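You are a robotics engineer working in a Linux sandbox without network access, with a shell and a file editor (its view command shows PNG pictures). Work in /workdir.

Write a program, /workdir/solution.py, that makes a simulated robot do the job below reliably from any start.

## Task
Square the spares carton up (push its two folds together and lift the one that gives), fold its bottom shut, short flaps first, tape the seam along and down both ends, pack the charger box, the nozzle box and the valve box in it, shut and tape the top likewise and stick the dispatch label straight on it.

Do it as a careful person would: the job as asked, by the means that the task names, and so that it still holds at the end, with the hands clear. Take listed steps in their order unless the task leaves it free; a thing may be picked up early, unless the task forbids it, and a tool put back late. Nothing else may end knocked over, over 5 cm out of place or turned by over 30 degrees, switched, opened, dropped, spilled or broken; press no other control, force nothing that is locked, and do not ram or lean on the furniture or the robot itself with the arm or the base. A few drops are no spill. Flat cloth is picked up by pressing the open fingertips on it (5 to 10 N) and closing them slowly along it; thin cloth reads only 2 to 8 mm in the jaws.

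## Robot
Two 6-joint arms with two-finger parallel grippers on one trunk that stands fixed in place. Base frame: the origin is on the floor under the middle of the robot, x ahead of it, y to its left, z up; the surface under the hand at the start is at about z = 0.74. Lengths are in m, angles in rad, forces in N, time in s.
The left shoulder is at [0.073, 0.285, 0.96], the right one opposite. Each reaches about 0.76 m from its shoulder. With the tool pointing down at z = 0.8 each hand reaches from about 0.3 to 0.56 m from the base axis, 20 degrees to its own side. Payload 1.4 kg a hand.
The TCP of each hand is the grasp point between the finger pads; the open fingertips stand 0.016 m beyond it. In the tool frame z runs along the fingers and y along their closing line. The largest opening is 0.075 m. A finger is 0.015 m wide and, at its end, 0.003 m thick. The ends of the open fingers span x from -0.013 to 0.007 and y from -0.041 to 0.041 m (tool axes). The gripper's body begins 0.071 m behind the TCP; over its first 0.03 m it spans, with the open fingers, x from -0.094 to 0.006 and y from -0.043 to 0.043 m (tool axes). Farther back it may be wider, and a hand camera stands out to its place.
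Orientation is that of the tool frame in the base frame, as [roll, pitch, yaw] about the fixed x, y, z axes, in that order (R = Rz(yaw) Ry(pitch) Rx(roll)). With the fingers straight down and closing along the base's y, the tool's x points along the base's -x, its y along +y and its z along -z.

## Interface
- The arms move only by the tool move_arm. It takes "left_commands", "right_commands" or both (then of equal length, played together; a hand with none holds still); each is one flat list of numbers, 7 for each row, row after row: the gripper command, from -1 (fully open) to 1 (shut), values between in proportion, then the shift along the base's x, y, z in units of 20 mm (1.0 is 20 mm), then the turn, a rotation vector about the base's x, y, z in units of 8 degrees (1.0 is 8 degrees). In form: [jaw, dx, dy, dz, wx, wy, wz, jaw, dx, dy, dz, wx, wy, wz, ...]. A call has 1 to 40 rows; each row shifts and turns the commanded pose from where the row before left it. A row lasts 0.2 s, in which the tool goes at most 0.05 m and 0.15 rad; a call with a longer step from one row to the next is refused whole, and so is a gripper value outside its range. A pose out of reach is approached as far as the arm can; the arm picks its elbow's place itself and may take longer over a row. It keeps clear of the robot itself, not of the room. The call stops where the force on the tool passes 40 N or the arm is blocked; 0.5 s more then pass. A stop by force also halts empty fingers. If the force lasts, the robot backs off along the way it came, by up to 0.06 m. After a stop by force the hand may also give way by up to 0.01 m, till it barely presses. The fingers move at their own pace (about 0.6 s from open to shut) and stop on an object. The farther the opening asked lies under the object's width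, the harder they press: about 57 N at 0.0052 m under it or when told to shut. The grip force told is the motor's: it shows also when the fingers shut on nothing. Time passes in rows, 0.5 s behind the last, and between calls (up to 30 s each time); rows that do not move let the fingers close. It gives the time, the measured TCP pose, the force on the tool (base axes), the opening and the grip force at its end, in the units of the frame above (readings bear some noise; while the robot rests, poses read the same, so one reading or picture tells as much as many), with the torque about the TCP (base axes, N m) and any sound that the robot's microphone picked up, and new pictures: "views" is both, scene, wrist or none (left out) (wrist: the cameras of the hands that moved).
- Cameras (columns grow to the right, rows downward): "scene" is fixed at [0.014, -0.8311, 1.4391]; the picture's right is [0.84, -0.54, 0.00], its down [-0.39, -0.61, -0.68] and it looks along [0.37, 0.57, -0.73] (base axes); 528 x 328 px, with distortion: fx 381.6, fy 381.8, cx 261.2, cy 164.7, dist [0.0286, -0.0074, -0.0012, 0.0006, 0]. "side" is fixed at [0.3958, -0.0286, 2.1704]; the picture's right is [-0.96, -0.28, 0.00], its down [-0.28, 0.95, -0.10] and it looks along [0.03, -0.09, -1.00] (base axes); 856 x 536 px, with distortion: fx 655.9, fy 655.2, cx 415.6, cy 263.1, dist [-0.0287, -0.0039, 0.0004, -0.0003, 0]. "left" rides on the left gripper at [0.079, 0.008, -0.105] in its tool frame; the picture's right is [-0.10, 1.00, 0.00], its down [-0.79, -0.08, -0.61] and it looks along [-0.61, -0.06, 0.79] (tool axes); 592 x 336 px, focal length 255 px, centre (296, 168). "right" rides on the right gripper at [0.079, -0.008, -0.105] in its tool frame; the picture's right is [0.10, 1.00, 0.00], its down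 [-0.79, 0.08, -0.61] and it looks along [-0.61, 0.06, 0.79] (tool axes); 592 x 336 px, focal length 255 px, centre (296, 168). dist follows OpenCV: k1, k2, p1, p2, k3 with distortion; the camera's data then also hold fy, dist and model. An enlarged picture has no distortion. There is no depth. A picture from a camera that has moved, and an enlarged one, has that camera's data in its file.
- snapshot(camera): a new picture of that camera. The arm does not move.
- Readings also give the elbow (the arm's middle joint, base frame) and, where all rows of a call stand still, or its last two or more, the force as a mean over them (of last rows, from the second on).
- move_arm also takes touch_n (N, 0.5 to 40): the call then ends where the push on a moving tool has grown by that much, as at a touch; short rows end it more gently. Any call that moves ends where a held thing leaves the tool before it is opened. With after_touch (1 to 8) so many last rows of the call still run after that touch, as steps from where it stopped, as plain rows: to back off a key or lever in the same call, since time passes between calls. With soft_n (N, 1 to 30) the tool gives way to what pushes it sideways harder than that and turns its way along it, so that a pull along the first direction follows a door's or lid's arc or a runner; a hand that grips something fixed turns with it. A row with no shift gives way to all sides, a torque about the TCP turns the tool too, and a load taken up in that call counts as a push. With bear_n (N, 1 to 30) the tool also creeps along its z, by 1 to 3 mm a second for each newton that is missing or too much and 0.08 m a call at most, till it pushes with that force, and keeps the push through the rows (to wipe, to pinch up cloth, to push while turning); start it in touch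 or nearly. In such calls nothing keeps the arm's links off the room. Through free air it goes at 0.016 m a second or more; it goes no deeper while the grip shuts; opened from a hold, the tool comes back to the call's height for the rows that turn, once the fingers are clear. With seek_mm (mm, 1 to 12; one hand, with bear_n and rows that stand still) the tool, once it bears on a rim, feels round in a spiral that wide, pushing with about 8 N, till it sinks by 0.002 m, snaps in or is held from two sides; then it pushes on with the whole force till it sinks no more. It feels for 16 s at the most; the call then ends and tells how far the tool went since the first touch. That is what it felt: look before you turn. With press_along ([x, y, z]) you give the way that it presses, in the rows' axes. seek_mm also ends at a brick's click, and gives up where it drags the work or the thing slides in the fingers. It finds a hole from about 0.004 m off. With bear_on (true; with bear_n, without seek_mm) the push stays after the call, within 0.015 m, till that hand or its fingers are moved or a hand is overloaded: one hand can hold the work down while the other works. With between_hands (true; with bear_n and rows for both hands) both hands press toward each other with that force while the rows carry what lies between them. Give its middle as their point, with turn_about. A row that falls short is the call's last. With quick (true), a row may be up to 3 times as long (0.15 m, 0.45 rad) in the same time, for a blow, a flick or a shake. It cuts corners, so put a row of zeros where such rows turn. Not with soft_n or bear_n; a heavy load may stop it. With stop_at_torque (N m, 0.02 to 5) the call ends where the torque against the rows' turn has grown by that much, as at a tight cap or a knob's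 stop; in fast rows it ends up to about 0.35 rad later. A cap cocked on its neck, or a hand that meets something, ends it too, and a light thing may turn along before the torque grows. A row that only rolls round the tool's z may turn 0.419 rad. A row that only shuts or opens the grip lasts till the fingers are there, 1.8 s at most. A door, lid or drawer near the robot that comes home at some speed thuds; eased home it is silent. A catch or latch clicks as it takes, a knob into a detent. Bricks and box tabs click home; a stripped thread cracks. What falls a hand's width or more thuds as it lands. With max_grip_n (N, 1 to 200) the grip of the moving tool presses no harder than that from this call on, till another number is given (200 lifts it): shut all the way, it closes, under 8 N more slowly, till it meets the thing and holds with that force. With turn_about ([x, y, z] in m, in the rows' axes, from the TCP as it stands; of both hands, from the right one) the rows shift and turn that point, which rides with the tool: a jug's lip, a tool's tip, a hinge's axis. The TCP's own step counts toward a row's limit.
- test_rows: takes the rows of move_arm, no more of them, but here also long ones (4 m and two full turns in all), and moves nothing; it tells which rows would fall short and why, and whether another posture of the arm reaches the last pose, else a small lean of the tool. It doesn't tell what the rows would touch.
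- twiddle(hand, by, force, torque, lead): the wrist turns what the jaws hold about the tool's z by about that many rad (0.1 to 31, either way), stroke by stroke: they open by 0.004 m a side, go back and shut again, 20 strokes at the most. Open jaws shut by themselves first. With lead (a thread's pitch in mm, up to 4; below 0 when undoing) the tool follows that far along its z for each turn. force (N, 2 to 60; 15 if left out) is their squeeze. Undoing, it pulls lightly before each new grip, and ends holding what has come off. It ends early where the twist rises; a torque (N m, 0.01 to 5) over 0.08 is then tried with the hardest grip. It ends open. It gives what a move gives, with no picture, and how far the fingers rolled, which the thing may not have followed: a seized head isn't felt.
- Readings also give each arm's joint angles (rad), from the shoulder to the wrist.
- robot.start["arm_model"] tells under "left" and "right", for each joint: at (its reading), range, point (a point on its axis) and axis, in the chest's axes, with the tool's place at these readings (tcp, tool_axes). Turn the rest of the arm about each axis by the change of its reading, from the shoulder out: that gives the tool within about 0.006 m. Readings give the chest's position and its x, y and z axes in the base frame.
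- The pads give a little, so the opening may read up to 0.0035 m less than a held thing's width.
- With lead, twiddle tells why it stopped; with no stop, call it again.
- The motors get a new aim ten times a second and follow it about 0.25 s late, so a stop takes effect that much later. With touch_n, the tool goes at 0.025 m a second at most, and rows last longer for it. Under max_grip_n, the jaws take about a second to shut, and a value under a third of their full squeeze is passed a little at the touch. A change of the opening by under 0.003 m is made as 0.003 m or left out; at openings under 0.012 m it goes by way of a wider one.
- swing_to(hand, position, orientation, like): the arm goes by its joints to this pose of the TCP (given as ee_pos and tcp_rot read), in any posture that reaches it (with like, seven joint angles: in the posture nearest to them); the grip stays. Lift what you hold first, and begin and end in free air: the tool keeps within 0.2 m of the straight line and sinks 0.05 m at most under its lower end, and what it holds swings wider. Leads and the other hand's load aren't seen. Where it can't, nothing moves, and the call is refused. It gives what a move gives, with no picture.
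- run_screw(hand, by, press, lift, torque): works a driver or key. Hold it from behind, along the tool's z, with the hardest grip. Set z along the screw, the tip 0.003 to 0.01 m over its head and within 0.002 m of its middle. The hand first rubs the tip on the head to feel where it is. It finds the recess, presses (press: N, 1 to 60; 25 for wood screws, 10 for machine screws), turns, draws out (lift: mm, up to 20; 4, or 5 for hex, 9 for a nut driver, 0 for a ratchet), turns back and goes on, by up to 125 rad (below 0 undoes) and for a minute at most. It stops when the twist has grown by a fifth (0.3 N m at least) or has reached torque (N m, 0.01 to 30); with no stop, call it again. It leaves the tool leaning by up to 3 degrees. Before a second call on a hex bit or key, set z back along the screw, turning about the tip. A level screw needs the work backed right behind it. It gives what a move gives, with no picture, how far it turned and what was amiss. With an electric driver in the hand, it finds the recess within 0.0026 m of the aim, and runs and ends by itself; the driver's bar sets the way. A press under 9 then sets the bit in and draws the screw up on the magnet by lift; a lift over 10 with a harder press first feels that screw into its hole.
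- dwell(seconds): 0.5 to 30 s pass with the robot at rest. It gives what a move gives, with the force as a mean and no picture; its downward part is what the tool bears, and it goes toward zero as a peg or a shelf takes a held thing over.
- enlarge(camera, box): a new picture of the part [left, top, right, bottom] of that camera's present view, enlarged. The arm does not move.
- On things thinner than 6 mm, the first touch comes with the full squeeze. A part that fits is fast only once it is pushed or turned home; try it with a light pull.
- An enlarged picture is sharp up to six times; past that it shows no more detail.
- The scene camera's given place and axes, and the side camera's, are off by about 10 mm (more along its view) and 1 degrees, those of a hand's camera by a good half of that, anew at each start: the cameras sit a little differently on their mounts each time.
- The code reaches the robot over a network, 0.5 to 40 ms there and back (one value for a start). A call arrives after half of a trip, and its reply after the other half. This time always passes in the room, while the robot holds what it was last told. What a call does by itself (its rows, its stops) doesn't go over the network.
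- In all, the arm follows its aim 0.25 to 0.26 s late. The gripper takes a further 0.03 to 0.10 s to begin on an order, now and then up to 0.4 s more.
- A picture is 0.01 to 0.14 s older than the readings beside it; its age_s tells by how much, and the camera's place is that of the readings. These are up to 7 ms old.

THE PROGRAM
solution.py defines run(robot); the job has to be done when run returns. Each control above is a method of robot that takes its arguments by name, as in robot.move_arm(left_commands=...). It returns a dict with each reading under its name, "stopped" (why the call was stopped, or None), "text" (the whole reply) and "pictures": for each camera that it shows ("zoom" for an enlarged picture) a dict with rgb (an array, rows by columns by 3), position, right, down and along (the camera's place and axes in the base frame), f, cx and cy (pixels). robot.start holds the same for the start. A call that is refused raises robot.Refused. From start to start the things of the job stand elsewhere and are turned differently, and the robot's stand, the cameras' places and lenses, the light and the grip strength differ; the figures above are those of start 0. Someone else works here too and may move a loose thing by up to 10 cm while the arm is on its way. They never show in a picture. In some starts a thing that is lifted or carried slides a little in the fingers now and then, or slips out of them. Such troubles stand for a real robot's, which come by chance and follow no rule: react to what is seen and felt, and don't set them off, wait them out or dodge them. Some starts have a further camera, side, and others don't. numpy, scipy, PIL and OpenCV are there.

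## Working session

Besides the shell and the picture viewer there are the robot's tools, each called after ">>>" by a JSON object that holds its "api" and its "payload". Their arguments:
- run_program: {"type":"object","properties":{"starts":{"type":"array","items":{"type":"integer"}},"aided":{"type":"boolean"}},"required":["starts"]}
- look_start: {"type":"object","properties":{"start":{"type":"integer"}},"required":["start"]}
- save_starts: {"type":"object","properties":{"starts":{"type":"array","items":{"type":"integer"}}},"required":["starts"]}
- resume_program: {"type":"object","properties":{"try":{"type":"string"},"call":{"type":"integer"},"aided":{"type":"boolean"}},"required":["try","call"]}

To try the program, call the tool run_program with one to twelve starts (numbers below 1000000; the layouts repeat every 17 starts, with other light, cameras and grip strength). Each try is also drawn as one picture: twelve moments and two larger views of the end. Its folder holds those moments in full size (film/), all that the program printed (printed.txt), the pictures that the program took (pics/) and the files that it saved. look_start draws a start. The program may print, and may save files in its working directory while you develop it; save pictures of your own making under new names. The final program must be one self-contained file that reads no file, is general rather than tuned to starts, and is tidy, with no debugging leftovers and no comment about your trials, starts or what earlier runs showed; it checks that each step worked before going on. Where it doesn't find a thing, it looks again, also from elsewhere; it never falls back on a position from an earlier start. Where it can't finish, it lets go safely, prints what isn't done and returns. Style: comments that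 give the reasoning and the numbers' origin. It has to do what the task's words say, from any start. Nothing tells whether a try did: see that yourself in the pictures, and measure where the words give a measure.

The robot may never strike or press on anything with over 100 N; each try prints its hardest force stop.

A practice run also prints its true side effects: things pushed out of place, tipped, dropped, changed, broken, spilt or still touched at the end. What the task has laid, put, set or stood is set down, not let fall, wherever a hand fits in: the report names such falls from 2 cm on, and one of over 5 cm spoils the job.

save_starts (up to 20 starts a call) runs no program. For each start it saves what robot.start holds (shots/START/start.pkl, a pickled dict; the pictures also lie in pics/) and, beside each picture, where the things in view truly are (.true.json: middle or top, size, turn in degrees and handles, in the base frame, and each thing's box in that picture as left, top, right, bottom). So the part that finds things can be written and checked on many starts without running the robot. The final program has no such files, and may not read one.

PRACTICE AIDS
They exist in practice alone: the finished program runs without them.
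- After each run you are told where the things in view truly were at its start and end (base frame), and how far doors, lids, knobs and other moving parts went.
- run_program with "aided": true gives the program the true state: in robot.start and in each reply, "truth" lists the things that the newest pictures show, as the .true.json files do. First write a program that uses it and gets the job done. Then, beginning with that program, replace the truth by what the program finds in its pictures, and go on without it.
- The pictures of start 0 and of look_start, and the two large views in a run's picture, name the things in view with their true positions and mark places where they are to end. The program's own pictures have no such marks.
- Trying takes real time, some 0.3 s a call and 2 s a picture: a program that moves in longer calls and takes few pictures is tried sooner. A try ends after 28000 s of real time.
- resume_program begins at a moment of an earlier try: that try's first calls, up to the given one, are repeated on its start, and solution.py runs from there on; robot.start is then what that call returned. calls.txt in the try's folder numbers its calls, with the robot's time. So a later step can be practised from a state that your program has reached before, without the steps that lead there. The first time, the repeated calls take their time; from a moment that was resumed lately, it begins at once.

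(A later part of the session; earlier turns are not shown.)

```bash
cd /workdir; dev/G 087_start8 1040 1100 130 | grep -v glance; echo; dev/G 088_start9 185 290 150 | grep -v "glance\|pinch"; echo; dev/G 089_start7 602 712 150 | grep -v "glance\|refresh" | sed 's/| sh.*//'
```

```text
1045 label_on_feeder feeder x 0.377 y 0.088 yaw 5 (0.37 190) | fee -4,3,1(0.37 190)
1045 label [0.375 0.087 4.374 0.071] 0.89 121 
1045 peel [1 0 -0] [-0 1 -0] 50 1.0 
1057 around [-0 0 -1] 0.0412
1061 closed [-0 -1 -1] 0.0141
1065 shut [7 -0 14] 0.0
1066 lay 1 20 1.0 150.0 20.0 1.0 
1076 hangs [-0.005 0.001 0.004] [-2.592 -1.124 0.901] 19.54 0.839 188 
1095 label_angle carton 92 94 near 89 far 92 x 0.356 y -0.211 yaw -63 shear 90 sealed 1 (0.69 381) | sh 89 b 92,-,90,90 t 93,90,90,90 0
1095 label [0.399 -0.192 -62.663 0.105] 0.974 188 
1095 0.6857211225285482

185 take flap 50 (-0.03, 30, -1) 0.676 
196  bent | sh 86 b -0,49,1,-1.2 t -,-0,1,1.1 0.328,-0.248,0.876 yaw -63 | r [-1 -1 -1] [0 0 -2]
198  bent | sh 86 b -0,24,1,-1.2 t -,-0,1,1.5 0.327,-0.247,0.876 yaw -63 | r [-2 0 -3] [0 0 -2]
205 see_carton carton 0 24 near 0 far -2 x 0.410 y -0.210 yaw -62 shear 86 (0.74 181) | sh 86 b -0,23,1,-1.2 t -,-0,1,1.5 0.327,-0.247,0.876 yaw -63
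205 plan right 90/11 90/6 62/0 0.529 
217   | sh 85 b -0,23,-2.4,-1.2 t 1.2,-0,1,- 0.325,-0.248,0.877 yaw -64 tilt 87 | l [1 -2 2] [0 0 0] r [-4 4 -2] [0 0 0]
219   | sh 85 b -0,25,-2.6,-1.2 t 1.2,-0,1,- 0.325,-0.248,0.877 yaw -64 tilt 88 | l [1 -2 2] [0 0 0] r [-2 3 -3] [0 1 1]
221   | sh 86 b -0,31,-2.6,-1.2 t 1.2,-0,1,- 0.325,-0.248,0.877 yaw -64 tilt 88 | l [1 -2 2] [0 -1 0] r [1 1 -2] [-1 1 0]
223   | sh 87 b -0,38,-2.6,-1.2 t 1.2,-0,1,- 0.325,-0.248,0.877 yaw -64 tilt 88 | l [1 -2 2] [0 -1 0] r [2 -1 0] [-1 1 -1]
225   | sh 88 b -0,48,-3.4,-1.2 t 1.2,-0,1,- 0.326,-0.248,0.877 yaw -64 tilt 88 | l [3 -2 2] [0 -1 0] r [5 1 0] [-1 1 -2]
227   | sh 92 b -0,57,-2.7,-1.2 t 1.2,-0,1,- 0.325,-0.248,0.876 yaw -64 tilt 88 | l [2 -2 2] [0 0 0] r [2 1 2] [-1 1 -4]
229   | sh 92 b -0,72,-2.9,-1.2 t -,-0,1,1.4 0.325,-0.248,0.877 yaw -64 tilt 88 | l [2 -2 2] [0 0 0] r [1 4 -2] [0 0 -3]
231   | sh 92 b -0,83,-2.9,-1.2 t -,-0,1.6,1.4 0.325,-0.249,0.876 yaw -64 tilt 88 | l [1 -2 2] [0 1 0] r [1 4 -1] [0 -1 -3]
233   | sh 91 b -0,93,-2.9,-1.2 t -,-0,1.7,1.4 0.325,-0.249,0.877 yaw -64 tilt 88 | l [1 -2 2] [0 1 0] r [2 4 -3] [0 -1 -2]
241 see_carton carton 2 47 near -1 far -2 x 0.412 y -0.206 yaw -64 shear 87 (0.61 197) | sh 88 b -0,46,-1.4,-1.2 t 1.2,-0,1.5,- 0.328,-0.247,0.876 yaw -64
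241 plan right 90/6 63/0 0.405 
253   | sh 87 b 0,50,-3.5,-1.2 t 1.2,-0,1.3,- 0.328,-0.247,0.877 yaw -65 tilt 89 | l [1 -3 3] [0 0 0] r [-3 0 -2] [0 1 0]
255   | sh 88 b 0,56,-3.8,-1.2 t -,-0,1.3,1.4 0.328,-0.247,0.877 yaw -65 tilt 89 | l [2 -3 3] [0 0 0] r [-4 0 -2] [0 1 -1]
257   | sh 90 b 0,62,-4.0,-1.2 t -,-0,1.3,1.4 0.329,-0.247,0.877 yaw -65 tilt 89 | l [2 -3 3] [0 0 0] r [-5 0 -3] [0 1 -2]
259   | sh 90 b 0,68,-4.3,-1.2 t -,-0,1.3,1.4 0.329,-0.247,0.877 yaw -65 tilt 89 | l [2 -3 3] [0 0 0] r [-4 -1 -1] [0 1 -2]
261   | sh 90 b 0,77,-5.1,-1.2 t -,-0,1.0,1.6 0.330,-0.246,0.877 yaw -64 | l [3 -2 3] [0 0 0] r [-1 0 -3] [0 0 -2]
263   | sh 90 b 0,82,-5.1,-1.2 t -,-0,1.1,1.5 0.330,-0.246,0.877 yaw -64 | l [4 -2 3] [-1 1 0] r [1 0 0] [0 0 -2]
265   | sh 90 b 0,89,-5.1,-1.2 t -,-0,1.1,1.5 0.330,-0.246,0.877 yaw -64 | l [3 -2 3] [-1 1 0] r [3 0 2] [0 0 -3]
267   | sh 90 b 0,99,-5.1,-1.2 t -,-0,1.1,1.5 0.330,-0.246,0.877 yaw -64 | l [3 -2 3] [-1 2 0] r [5 -1 3] [0 -1 -4]
269   | sh 90 b 0,110,-5.1,-1.2 t -,-0,1.1,1.4 0.330,-0.246,0.877 yaw -64 | l [3 -2 3] [-1 2 0] r [7 -3 3] [0 -1 -5]
271   | sh 88 b 0,124,-5.0,-1.2 t -,-0,1.5,1.3 0.330,-0.246,0.877 yaw -65 | l [3 -2 3] [-2 3 0] r [11 -6 3] [0 -2 -4]
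273   | sh 87 b 0,134,-5.0,-1.2 t -,-0,2.1,1.2 0.329,-0.247,0.877 yaw -65 | l [3 -2 3] [-2 4 0] r [13 -8 6] [0 -2 -4]
275   | sh 87 b 0,139,-5.1,-1.2 t -,-0,2.8,1.1 0.329,-0.247,0.877 yaw -65 | l [3 -2 3] [-2 4 0] r [9 -5 6] [0 -2 -3]
277   | sh 86 b 0,141,-5.3,-1.2 t -,-0,3.8,1.0 0.329,-0.247,0.877 yaw -66 | l [3 -2 3] [-2 4 0] r [5 1 5] [2 -4 -5]
286 see_carton carton 4 83 near -2 far -1 x 0.413 y -0.207 yaw -65 shear 87 (0.70 227) | sh 88 b -0,83,-1.4,-1.2 t -,-0,1.6,1.0 0.330,-0.247,0.876 yaw -65

609 box charger box left [0.045 48 1 4 -8 ] (0, -12) -0.753 
609 relay 0.29 0.215 -70 (165, 12) 0.953 
619 take [-0.004 0 0.001] 
626 held slid [-5 1 9] turned [1 -0 -1] (0.63 51) | vs truth [-0 6 -12]
630 down [-0.001 0 -0.001] 
639 box left [0.045 48 1 4 -8 ] (0, 0) 1.0 
647 take [0.002 -0 0 ] 
648  ['heard: crack']
657 held slid [6 0 2] turned [0 -2 -1] (0.63 71) | vs truth [15 -4 -1]
661 down [-0.004 0.005 -0.01 ] 
666 inside charger box 0.59299284 
672 box nozzle box right [0.06 40 1 16 8 ] (0, 12) -4.364 
672 relay 0.325 0.215 50 (0, 0) 1 
680 take [-0.001 -0.001 -0 ] 
681  ['heard: crack']
687 held slid [2 -1 12] turned [-0 -16 -0] (0.76 45) | vs truth [9 7 -14]
691 down [-0.003 0.001 -0.003] 
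700 box right [0.06 24 1 16 0 ] (0, 0) 0.432 
709 take [0.006 0.003 0.007] 
710 trouble: the nozzle box was ed ['pack_box:2426', 'take_box:2374']
710 FAILED
```

```bash
cd /workdir; dev/P 087_start8 1054 1066 | cut -c1-300; dev/J 087_start8 left 1056 1066 | cut -c1-130; dev/M 085_start7/state_602 '
for name in ("valve box","nozzle box"):
    b.refresh(name)
    picks=[(abs(sl)/100,(box_grasp(name,sl,1),tw,0)) for sl in range(-24,49,12) for tw in (0,180)]
    (pick,),e=b.choose(lambda p:b.comfort("left",picking(b.things[name],*p),name),picks)
    b.park("right"); b.travel("left",picking(b.things[name],*pick)[0]); b.glance(name,"left")
    _,near,way=picking(b.things[name],*pick)
    b.rig.move(speed=.06,left=near); b.rig.trim("left"); b.rig.move(speed=.05,left=way)
    for F in (12,16,20,24,28,32,36,40,45):
        b.rig.heard=""; w=b.rig.grip("left",0,F); r=b.rig.call("dwell",seconds=2.0); d.log(name,F,round(w*1e3,1),r["left_grip_force"],"crack" in b.rig.heard)
        b.rig.grip("left",way.jaw)
        if "crack" in b.rig.heard: break
    b.rig.move(speed=.06,left=near.shifted(Z*.05))
'
```

```text
[(1055, '1111_left.png'), (1056, '1112_zoom.png'), (1057, '1113_zoom.png'), (1059, '1115_left.png'), (1060, '1116_zoom.png'), (1061, '1117_zoom.png'), (1063, '1119_left.png'), (1064, '1120_zoom.png'), (1065, '1121_zoom.png')]
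1058 move q  105   33  227   15  214  -58 |c-q    5   17    6   -9   16   13 |a-q   -1    0   -5   12    4    4 | +++-++ b    0   
1062 grip q  106   32  226   15  222  -59 |c-q   -8   30   14  -10  -64   19 |a-q  -14   12    3   11  -77   10 | +++-++ b    0   
1066 move q  105    6  197   73  217  -58 |c-q    4  -15  -21   24  -11   12 |a-q   -1   -1   -4    5  -23    5 | o--++o b    0   
```

>>> {"api": "resume_program", "payload": {"try": "085_start7", "call": 602, "aided": true}}

```text
start 7: the program ran to its end; ended at 1037 s after 76 calls; force stops 0; side effects: spares nozzles broken; picture: runs/090_start7/film.png
truly, at the start (base frame, m): spares carton middle [0.356, -0.132, 0.742], turned -76.0 degrees; charger box middle [0.205, 0.171, 0.76], turned -97.0 degrees; spares carton inside top [0.312, -0.143, 0.828], turned -76.0 degrees; nozzle box middle [0.425, 0.226, 0.756], turned -19.0 degrees; valve box middle [0.565, 0.156, 0.758], turned 74.0 degrees; dispatch label middle [0.364, 0.084, 0.815], turned -92.0 degrees; spares carton left bottom flap middle [0.26, -0.12, 0.749], turned to 0.0 degrees (shut 90.0, open 0.0); spares carton left wall middle [0.347, -0.098, 0.749], turned to 2.0 degrees (shut 90.0, open 0.0); spares carton front bottom flap middle [0.265, -0.155, 0.742], turned to 0.0 degrees (shut 90.0, open 0.0); spares carton left top flap middle [0.434, -0.076, 0.749], turned to 0.0 degrees (shut 90.0, open 0.0); spares carton front top flap middle [0.447, -0.109, 0.742], turned to 0.0 degrees (shut 90.0, open 0.0); label feeder middle [0.39, 0.084, 0.777], turned -92.0 degrees; spares carton back bottom flap middle [0.307, -0.32, 0.752], turned to 0.0 degrees (shut 90.0, open 0.0); spares carton back wall middle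 [0.398, -0.296, 0.752], turned to 178.0 degrees (shut 90.0, open 0.0); spares carton back top flap middle [0.488, -0.273, 0.752], turned to 0.0 degrees (shut 90.0, open 0.0); carton leaflet middle [0.656, -0.246, 0.873], turned -91.0 degrees
truly, at the end (base frame, m): spares carton middle [0.464, -0.166, 0.792], turned -64.0 degrees; charger box middle [0.205, 0.171, 0.76], turned -97.0 degrees; spares carton inside top [0.386, -0.204, 0.748], turned -64.0 degrees; nozzle box middle [0.425, 0.228, 0.756], turned -19.0 degrees; valve box middle [0.566, 0.156, 0.758], turned 74.0 degrees; dispatch label middle [0.364, 0.084, 0.815], turned -92.0 degrees; label feeder middle [0.39, 0.084, 0.777], turned -92.0 degrees; spares carton back top flap middle [0.312, -0.248, 0.886], turned to 1.1 degrees (shut 90.0, open 0.0); spares carton back wall middle [0.311, -0.248, 0.792], turned to 92.2 degrees (shut 90.0, open 0.0); spares carton right top flap middle [0.441, -0.315, 0.882], turned to 1.4 degrees (shut 90.0, open 0.0); spares carton left top flap middle [0.334, -0.098, 0.882], turned to 0.3 degrees (shut 90.0, open 0.0); spares carton left wall middle [0.334, -0.098, 0.792], turned to 87.8 degrees (shut 90.0, open 0.0); spares carton back bottom flap middle [0.35, -0.229, 0.742], turned to 90.3 degrees (shut 90.0, open 0.0); spares carton right wall middle [0.441, -0.316, 0.792], turned to 87.8 degrees (shut 90.0, open 0.0); spares carton front top flap middle [0.464, -0.166, 0.886], turned to -0.1 degrees (shut 90.0, open 0.0); spares carton left bottom flap middle [0.354, -0.136, 0.746], turned to 90.0 degrees (shut 90.0, open 0.0)
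truly, parts that move: spares carton left bottom flap turns from 90 (shut) to 0 (open) degrees: 0 at the start, 0 to 157.5 on the way, 90 at the end; spares carton left wall turns from 90 (shut) to 0 (open) degrees: 2 at the start, 2 to 135 on the way, 87.8 at the end; spares carton front bottom flap turns from 90 (shut) to 0 (open) degrees: 0 at the start, -4.8 to 90.3 on the way, 90.2 at the end; spares carton left top flap turns from 90 (shut) to 0 (open) degrees: 0 at the start, 0 to 0.4 on the way, 0.3 at the end; spares carton front top flap turns from 90 (shut) to 0 (open) degrees: 0 at the start, -3.6 to 4.5 on the way, -0.1 at the end; spares carton back bottom flap turns from 90 (shut) to 0 (open) degrees: 0 at the start, -28.4 to 90.4 on the way, 90.3 at the end; spares carton back wall turns from 90 (shut) to 0 (open) degrees: 178 at the start, 45 to 178 on the way, 92.2 at the end; spares carton back top flap turns from 90 (shut) to 0 (open) degrees: 0 at the start, 0 to 6.4 on the way, 1.1 at the end
```

```bash
cd /workdir; dev/G 090_start7 602 700 100 | grep " box [0-9]" | tr '\n' ';'
```

```text
620 valve box 12 49.2 12.3 False;623 valve box 16 49.2 11.5 False;626 valve box 20 49.0 16.3 False;629 valve box 24 48.8 20.9 False;632 valve box 28 48.6 26.6 False;635 valve box 32 48.4 32.8 False;638 valve box 36 48.3 33.4 False;641 valve box 40 47.5 34.0 False;644 valve box 45 46.9 36.6 False;661 nozzle box 12 44.1 11.8 False;664 nozzle box 16 44.1 11.2 False;667 nozzle box 20 43.8 17.3 False;670 nozzle box 24 43.7 20.9 False;673 nozzle box 28 41.5 24.4 False;676 nozzle box 32 39.0 28.3 True;
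```

View /workdir/pics/a.png

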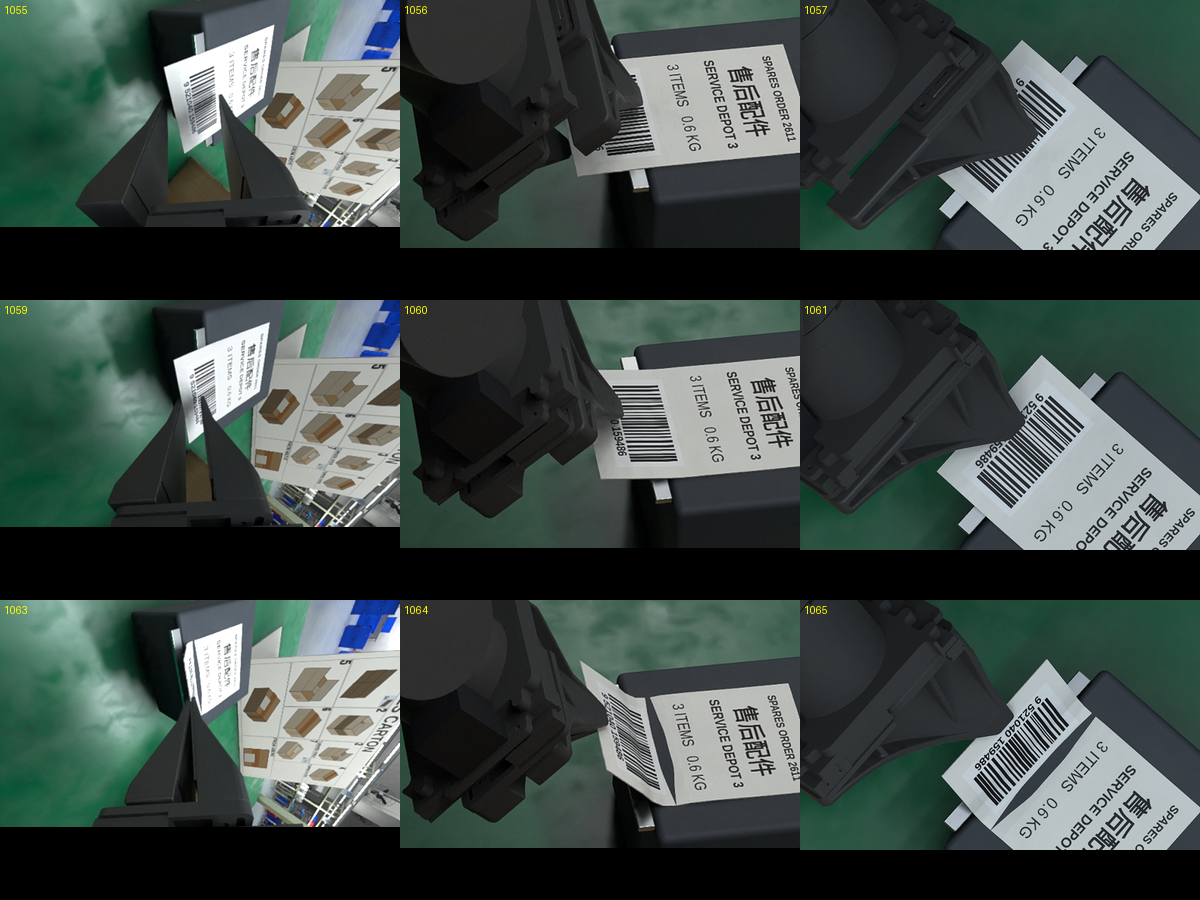

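```bash
cd /workdir && wc -l src/*.py && grep -n "BOX_GRIP" src/*.py
```

```text
   117 src/a_base.py
   452 src/b_arm.py
   265 src/c_vision.py
   177 src/d_things.py
   372 src/e_look.py
   296 src/f_square.py
   286 src/g_flaps.py
   251 src/h_tape.py
   232 src/i_pack.py
   214 src/j_label.py
   117 src/z_job.py
  2779 total
src/i_pack.py:9:BOX_GRIP = 20                   # N: ample for 0.3 kg, and no danger to a light box
src/i_pack.py:157:        if abs(self.rig.grip(hand, 0, BOX_GRIP) - width) > 0.008:
```

```bash
cd /workdir && cat src/i_pack.py
```

```text
# ---------------------------------------------------------------------------------------------
# Turning the carton over, and packing it
# ---------------------------------------------------------------------------------------------

PIVOT = vec(0, -0.06, -0.02)    # where the upturned carton is taken between two fingertips: level with its centre of mass
FLOOR = TABLE + 2 * BOARD
BOX_GRIP = 20                   # N: ample for 0.3 kg, and no danger to a light box
# The boxes' places across the carton: two side by side, and the third on top of the first.
# All go into the right part, to leave room for creasing the left flap.
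SLOTS = (-0.036, 0.038, -0.026)


def box_grasp(name, slant, facing, off_centre=0.0):
    """Across the box's width, the fingers slanted along its length; off_centre is a share of that length.
    They reach down to 8 mm above its bottom, so that it can slide a little without falling out."""
    length, _, height = BOXES[name][0]
    return new_grasp(vec(off_centre * length, 0, 0.008 + TIP - height / 2), turn(Y, -slant) @ frame(-Z, -facing * X))


def picking(values, grasp, twist, aside):
    """Waypoints down to a box on the table, from either end (twist). If the hand leans aside, the box tilts to fit the jaws."""
    block = box_block(values)
    axes = block.axes @ turn(Z, twist)
    way = Way(holding(grasp, block.centre, axes).p, axes @ turn(X, aside) @ grasp["tool"], min(2 * block.half[1] + 0.024, OPEN))
    return [way.back(0.05).shifted(Z * 0.02), way.back(0.025), way]


class Packer(Taper):
    """Turns the carton onto its taped bottom and fills it."""

    @staticmethod
    def swinging(carton, goal, hand, R):
        """One hand's waypoints for laying the carton down at goal: to the end wall, the squeeze, the swing, and away."""
        side = 1 if hand == "right" else -1
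        first, last = carton.centre + carton.axes @ PIVOT, goal.centre - goal.axes @ PIVOT
        clear = TABLE + norm(PIVOT + vec(0, -WIDTH / 2 - BOARD, carton.foot))       # at this height its foot leaves the table

        def way(pivot, held, gap, force=0.0, lift=0.0):
            outward = held.u * side
            return tip_at(pivot + outward * (LENGTH / 2 + BOARD + 0.003 + gap), turn(Z, held.yaw - carton.yaw) @ R, 0, Z * lift - outward * force)

        return [way(first + Z * 0.03, carton, 0.04), way(first, carton, 0.015), way(first, carton, 0, 1), way(first, carton, 0, 6),
                way(vec(*(first + 0.03 * carton.w)[:2], clear), carton, 0, 6, 0.7), way(vec(*last[:2], clear + 0.004), goal, 0, 6, 0.7),
                way(last, goal, 0, 6), way(last, goal, 0), way(last + Z * 0.02, goal, 0.04)]

    def lay_down(self):
        """Lift the carton between two fingertips near its front, so that it swings onto its back wall, open toward the robot."""
        def ease(hand, R):
            ways = self.swinging(carton, goal, hand, R)
            sweep = Block(carton.centre + carton.axes @ PIVOT, carton.axes, (LENGTH + 2 * BOARD, 0.36, 0.16))
            return min(self.comfort(hand, ways[:4], "carton", touched=[sweep]), self.comfort(hand, ways[4:], "carton"))

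        def room(goal):
            return min(1, self.room(np.vstack([goal.points(), goal.points() + goal.w * 0.03 + Z * 0.04]), "carton") / 0.02)

        carton, (x, y) = self.carton, self.spot()
        goals = [(abs(dx - 0.05) * 4 + abs(dy) * 4 + abs(yaw + 74) / 100, carton.but(x=x + dx, y=y + dy, yaw=yaw, lying=True, sealed=True, **dict.fromkeys(FLAPS, 0.0)))
                 for dx in (0.01, 0.03, 0.05, 0.07) for dy in (-0.03, 0, 0.03) for yaw in (-82, -74, -66)]
        (goal,), goal_ease = self.choose(lambda goal: min(room(goal), self.plan_rearing(goal)[0] + 0.3), goals)
        turns = {}
        for hand, toward in zip(HANDS, (0, 160)):
            (turns[hand],), hand_ease = self.choose(lambda R: ease(hand, R), hand_options(carton.yaw + toward, 46, 0, (20, 8, 45)))
            self.note("swing", hand, wrap(bearing(turns[hand][:, 2]) - carton.yaw), np.degrees(np.arccos(-turns[hand][2, 2])), hand_ease, goal.centre, goal.yaw, goal_ease, truth=False)
            self.require(hand_ease, "turn the carton over")
        for hand in HANDS:
            self.travel(hand, self.swinging(carton, goal, hand, turns[hand])[0])
        self.glance("carton", *HANDS)
        ways = {hand: self.swinging(self.carton, goal, hand, turns[hand]) for hand in HANDS}
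        self.maybe = [self.carton.values, goal.values]
        for first, last, wait in ((1, 2, 0), (2, 4, 0.4), (4, 6, 1.5), (6, 7, 0.4)):
            self.rig.move(speed=0.05, wait=wait, **{hand: way[first:last] for hand, way in ways.items()})
            self.note(" .", norm(self.arms["left"].tip() - self.arms["right"].tip()))
            if first == 1:
                self.rig.trim(*HANDS)
            elif abs(norm(self.arms["left"].tip() - self.arms["right"].tip()) - LENGTH - 0.012) > 0.02:
                raise Trouble("the carton is not between the fingertips")
        self.things["carton"] = goal.values
        self.rig.move(speed=0.05, **{hand: way[7:] for hand, way in ways.items()})
        self.see_carton()

    def entering(self, name, grasp, along, slant, facing, tilt, twist):
        """Waypoints from above the flaps down to the box's place. The hand is wider than a box, so it tilts toward the middle;
        the box then lands on an edge."""
        carton, across, (origin, axes) = self.carton, SLOTS[len(self.packed)], held(grasp)
        support = FLOOR + (BOXES[self.packed[0]][0][2] if len(self.packed) == 2 else 0)
        upright = turn(carton.w, -slant) @ frame(-Z, -facing * carton.u)
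        R = turn(Z, twist) @ turn(carton.u, tilt * np.sign(across)) @ upright
        length, _, height = np.abs(carton.axes.T @ R @ axes) @ BOXES[name][0] / 2
        middle = vec(*carton.centre[:2], support + height) + carton.u * min(along, LENGTH / 2 - 0.011 - length)
        way = Way(middle + carton.w * across - R @ origin, R, BOXES[name][0][1] + 0.009)
        above = Way(vec(*middle[:2] - 0.015 * carton.u[:2], carton.top[2] + FLAP + height + 0.03) - upright @ origin, upright, way.jaw)
        return [above] + [way.shifted(Z * h) for h in (0.13, 0.07, 0.02, 0)]

    def entries(self, name):
        """The ways of taking this box into the carton: (ease, hand, and the arguments of entering)."""
        found, walls = [], self.carton.blocks()
        for hand, slants, facings in (("right", range(8, 41, 8), (1, -1)), ("left", (32, 40, 48, 56), (1,))):
            for slant in slants:
                for facing in facings:
                    grasp = box_grasp(name, slant, facing)
                    options = [(tilt / 60 + abs(twist) / 60 + (0.06 - along) * 3, along, slant, facing, tilt, twist)
                               for along in (0.015, 0.03, 0.045, 0.06) for tilt in (4, 10, 16) for twist in (-8, 0, 8)]
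                    entry, ease = self.choose(lambda *o: self.comfort(hand, self.entering(name, grasp, *o), "carton", name, touched=walls), options)
                    found.append((ease, hand, entry))
        best = max(ease for ease, _, _ in found)
        return [entry for entry in found if entry[0] >= min(0.4, best)]

    def plan_box(self, values, entries):
        """The hand, the pick (grasp, twist, aside) and the entry that suit a box at this place best, and how well they do."""
        name, options = values["name"], {}
        for entry_ease, hand, entry in entries:
            for off, twist, aside in product((0, -8, 8, -16), (0, 180), (0, -12, 12)):
                key, cost = (hand, entry[1] + off, entry[2], twist, aside), (1 - entry_ease) / 3 + abs(off) / 40 + abs(aside) / 40
                if cost < options.get(key, (9,))[0]:
                    options[key] = cost, hand, (box_grasp(name, *key[1:3]), twist, aside), entry
        return self.choose(lambda hand, pick, _: self.comfort(hand, picking(values, *pick), name), list(options.values()))

    def plan_relay(self, name, entries):
        """The left hand's pick, a free place from which the box can be packed, and the twist to set it down with."""
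        def putting(goal):
            return self.choose(lambda pick, twist: self.comfort("left", picking(goal, pick[0], twist, 0), name),
                               [(1 - merit, pick, twist) for merit, pick in picks for twist in (0, 180)])

        def score(goal):
            rim = box_block(goal).spheres(0.015)[:, :3]
            room = min(self.room(rim, name), self.on_table(rim).min()) / 0.028
            if room < 1 or putting(goal)[1] < 0.3:
                return min(room, 1) - 9
            return min(self.plan_box(goal, entries)[1] / 0.7, 1)

        picks = []
        for skews, shares in (((0,), (0,)), ((-15, 0, 15), (-0.23, 0, 0.23))):      # askew or off centre only where there is little room
            for slant, end, aside, skew, share in product(range(-48, 61, 12), (0, 180), (-12, 0, 12), skews, shares):
                pick = box_grasp(name, slant, 1, share), end + skew, aside
                picks.append((self.comfort("left", picking(self.things[name], *pick), name) - abs(aside) / 60 - abs(skew) / 100 - abs(share) / 2, pick))
            picks = sorted(picks, key=lambda pair: -pair[0])[:8]
            if picks[0][0] > 0.4:
                break
        goals = [(np.hypot(x - 0.38, y - 0.02) + abs(yaw + 20) / 500, dict(name=name, x=x, y=y, yaw=yaw))
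                 for x, y, yaw in product(np.arange(0.22, 0.6, 0.035), np.arange(-0.1, 0.25, 0.035), range(-100, 80, 30))]
        (goal,), ease = self.choose(score, goals)
        (pick, twist), _ = putting(goal)
        return pick, goal, twist, min(ease, self.comfort("left", picking(self.things[name], *pick), name))

    def take_box(self, hand, name, pick):
        arm, (_, width, _), grasp = self.arms[hand], BOXES[name][0], pick[0]
        self.park(self.other(hand).name)
        self.travel(hand, picking(self.things[name], *pick)[0])
        self.glance(name, hand)
        _, near, way = picking(self.things[name], *pick)
        self.rig.move(speed=0.06, **{hand: near})
        self.rig.trim(hand)
        self.rig.move(speed=0.05, **{hand: way})
        self.note("take", arm.miss())
        if abs(self.rig.grip(hand, 0, BOX_GRIP) - width) > 0.008:
            raise Trouble(f"the {name} was missed")
        arm.cargo, arm.weight, arm.weight_at = Block(*held(grasp), BOXES[name][0]).spheres(0.018), 1.5, held(grasp)[0]
        self.taken = name, hand, self.things.pop(name), pick
        self.rig.move(speed=0.02, wait=0.6, **{hand: arm.here().shifted(Z * 0.01)})      # it settles in the jaws as it comes free
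        self.rig.move(speed=0.06, **{hand: arm.here().shifted(Z * 0.05)})

    def see_box(self, hand):
        name, _, _, (grasp, _, _) = self.taken
        return self.see_held(hand, grasp, lambda centre, axes: box_parts(name, centre, axes))

    def set_down(self, hand, ways):
        """Lower a box along these waypoints, let go of it once it bears, and leave by the same way."""
        arm, shut = self.arms[hand], [Way(way.p, way.R) for way in ways]
        try:
            self.rig.move(speed=0.07, **{hand: shut[:-1]})
            self.rig.trim(hand)
            self.rig.move(speed=0.04, **{hand: Way(shut[-1].p, shut[-1].R, None, -Z * (arm.weight + 0.5))}, wait=0.2)
            self.note("down", arm.miss())
            if arm.miss()[2] > 0.018:
                raise Trouble("something is in the box's way")
            arm.let_go()
            self.rig.move(**{hand: shut[-1]})
            self.rig.grip(hand, ways[-1].jaw)
        finally:
            self.rig.move(speed=0.08, **{hand: [way for way in shut[-2:0:-1] if way.p[2] > arm.here().p[2]] + shut[:1]})
        self.taken = None

    def put_box(self, hand, values, twist, aside=0):
        """Set the held box down on the table."""
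        way = picking(values, self.taken[3][0], twist, aside)[-1]
        self.travel(hand, way.shifted(Z * 0.06, 0))
        way = picking(values, self.see_box(hand), twist, aside)[-1]
        self.set_down(hand, [way.shifted(Z * h) for h in (0.06, 0.015, 0)])
        self.things[values["name"]] = values

    def pack_box(self, name):
        """Put a box into the carton; if no grasp serves at both ends, the left hand first moves it to a better place."""
        self.straighten()
        self.refresh(name)
        entries = self.entries(name)
        (hand, pick, entry), ease = self.plan_box(self.things[name], entries)
        self.note("box", name, hand, np.array(entry), pick[1:], ease, truth=False)
        if ease < 0.3:
            pick, goal, twist, ease = self.plan_relay(name, entries)
            self.note("relay", goal["x"], goal["y"], goal["yaw"], pick[1:], ease, truth=False)
            self.require(ease, "move the " + name)
            self.take_box("left", name, pick)
            self.put_box("left", goal, twist)
            self.refresh(name)
            (hand, pick, entry), ease = self.plan_box(self.things[name], entries)
            self.note("box", hand, np.array(entry), pick[1:], ease, truth=False)
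        self.require(ease, "pack the " + name)
        self.take_box(hand, name, pick)
        self.travel(hand, self.entering(name, pick[0], *entry)[0], jaw=0)
        self.glance("carton", hand)
        self.set_down(hand, self.entering(name, self.see_box(hand), *entry))
        self.things[name] = dict(name=name, **{key: self.carton.values[key] for key in NEAR_SPREAD})
        if not self.check_in(name, hand):
            raise Trouble(f"the {name} does not show in the carton")

    def check_in(self, name, hand="right"):
        """Look down into the carton; a box counts as packed if a quarter of its top's area shows there in its paint."""
        carton, (size, paint) = self.carton, BOXES[name]
        grid = np.stack(np.meshgrid(np.arange(-0.112, 0.113, CELL), np.arange(-0.076, 0.077, CELL), [0]), -1).reshape(-1, 3)
        points = vec(*carton.centre[:2], FLOOR + 0.04) + grid @ carton.axes.T
        for count in (1, 3):
            for view in self.look(hand, points.mean(0) + 0.03 * carton.u, 0.32, count, (70, 85)):
                view.screens = carton.blocks()
                area = sample(view.paint(paint), view.project(points[view.sees(points)])).sum() * CELL ** 2
                self.note("inside", name, area / size[0] / size[1], truth=False)
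                if area > 0.25 * size[0] * size[1]:
                    del self.things[name]
                    self.packed.append(name)
                    return True
        return False
```

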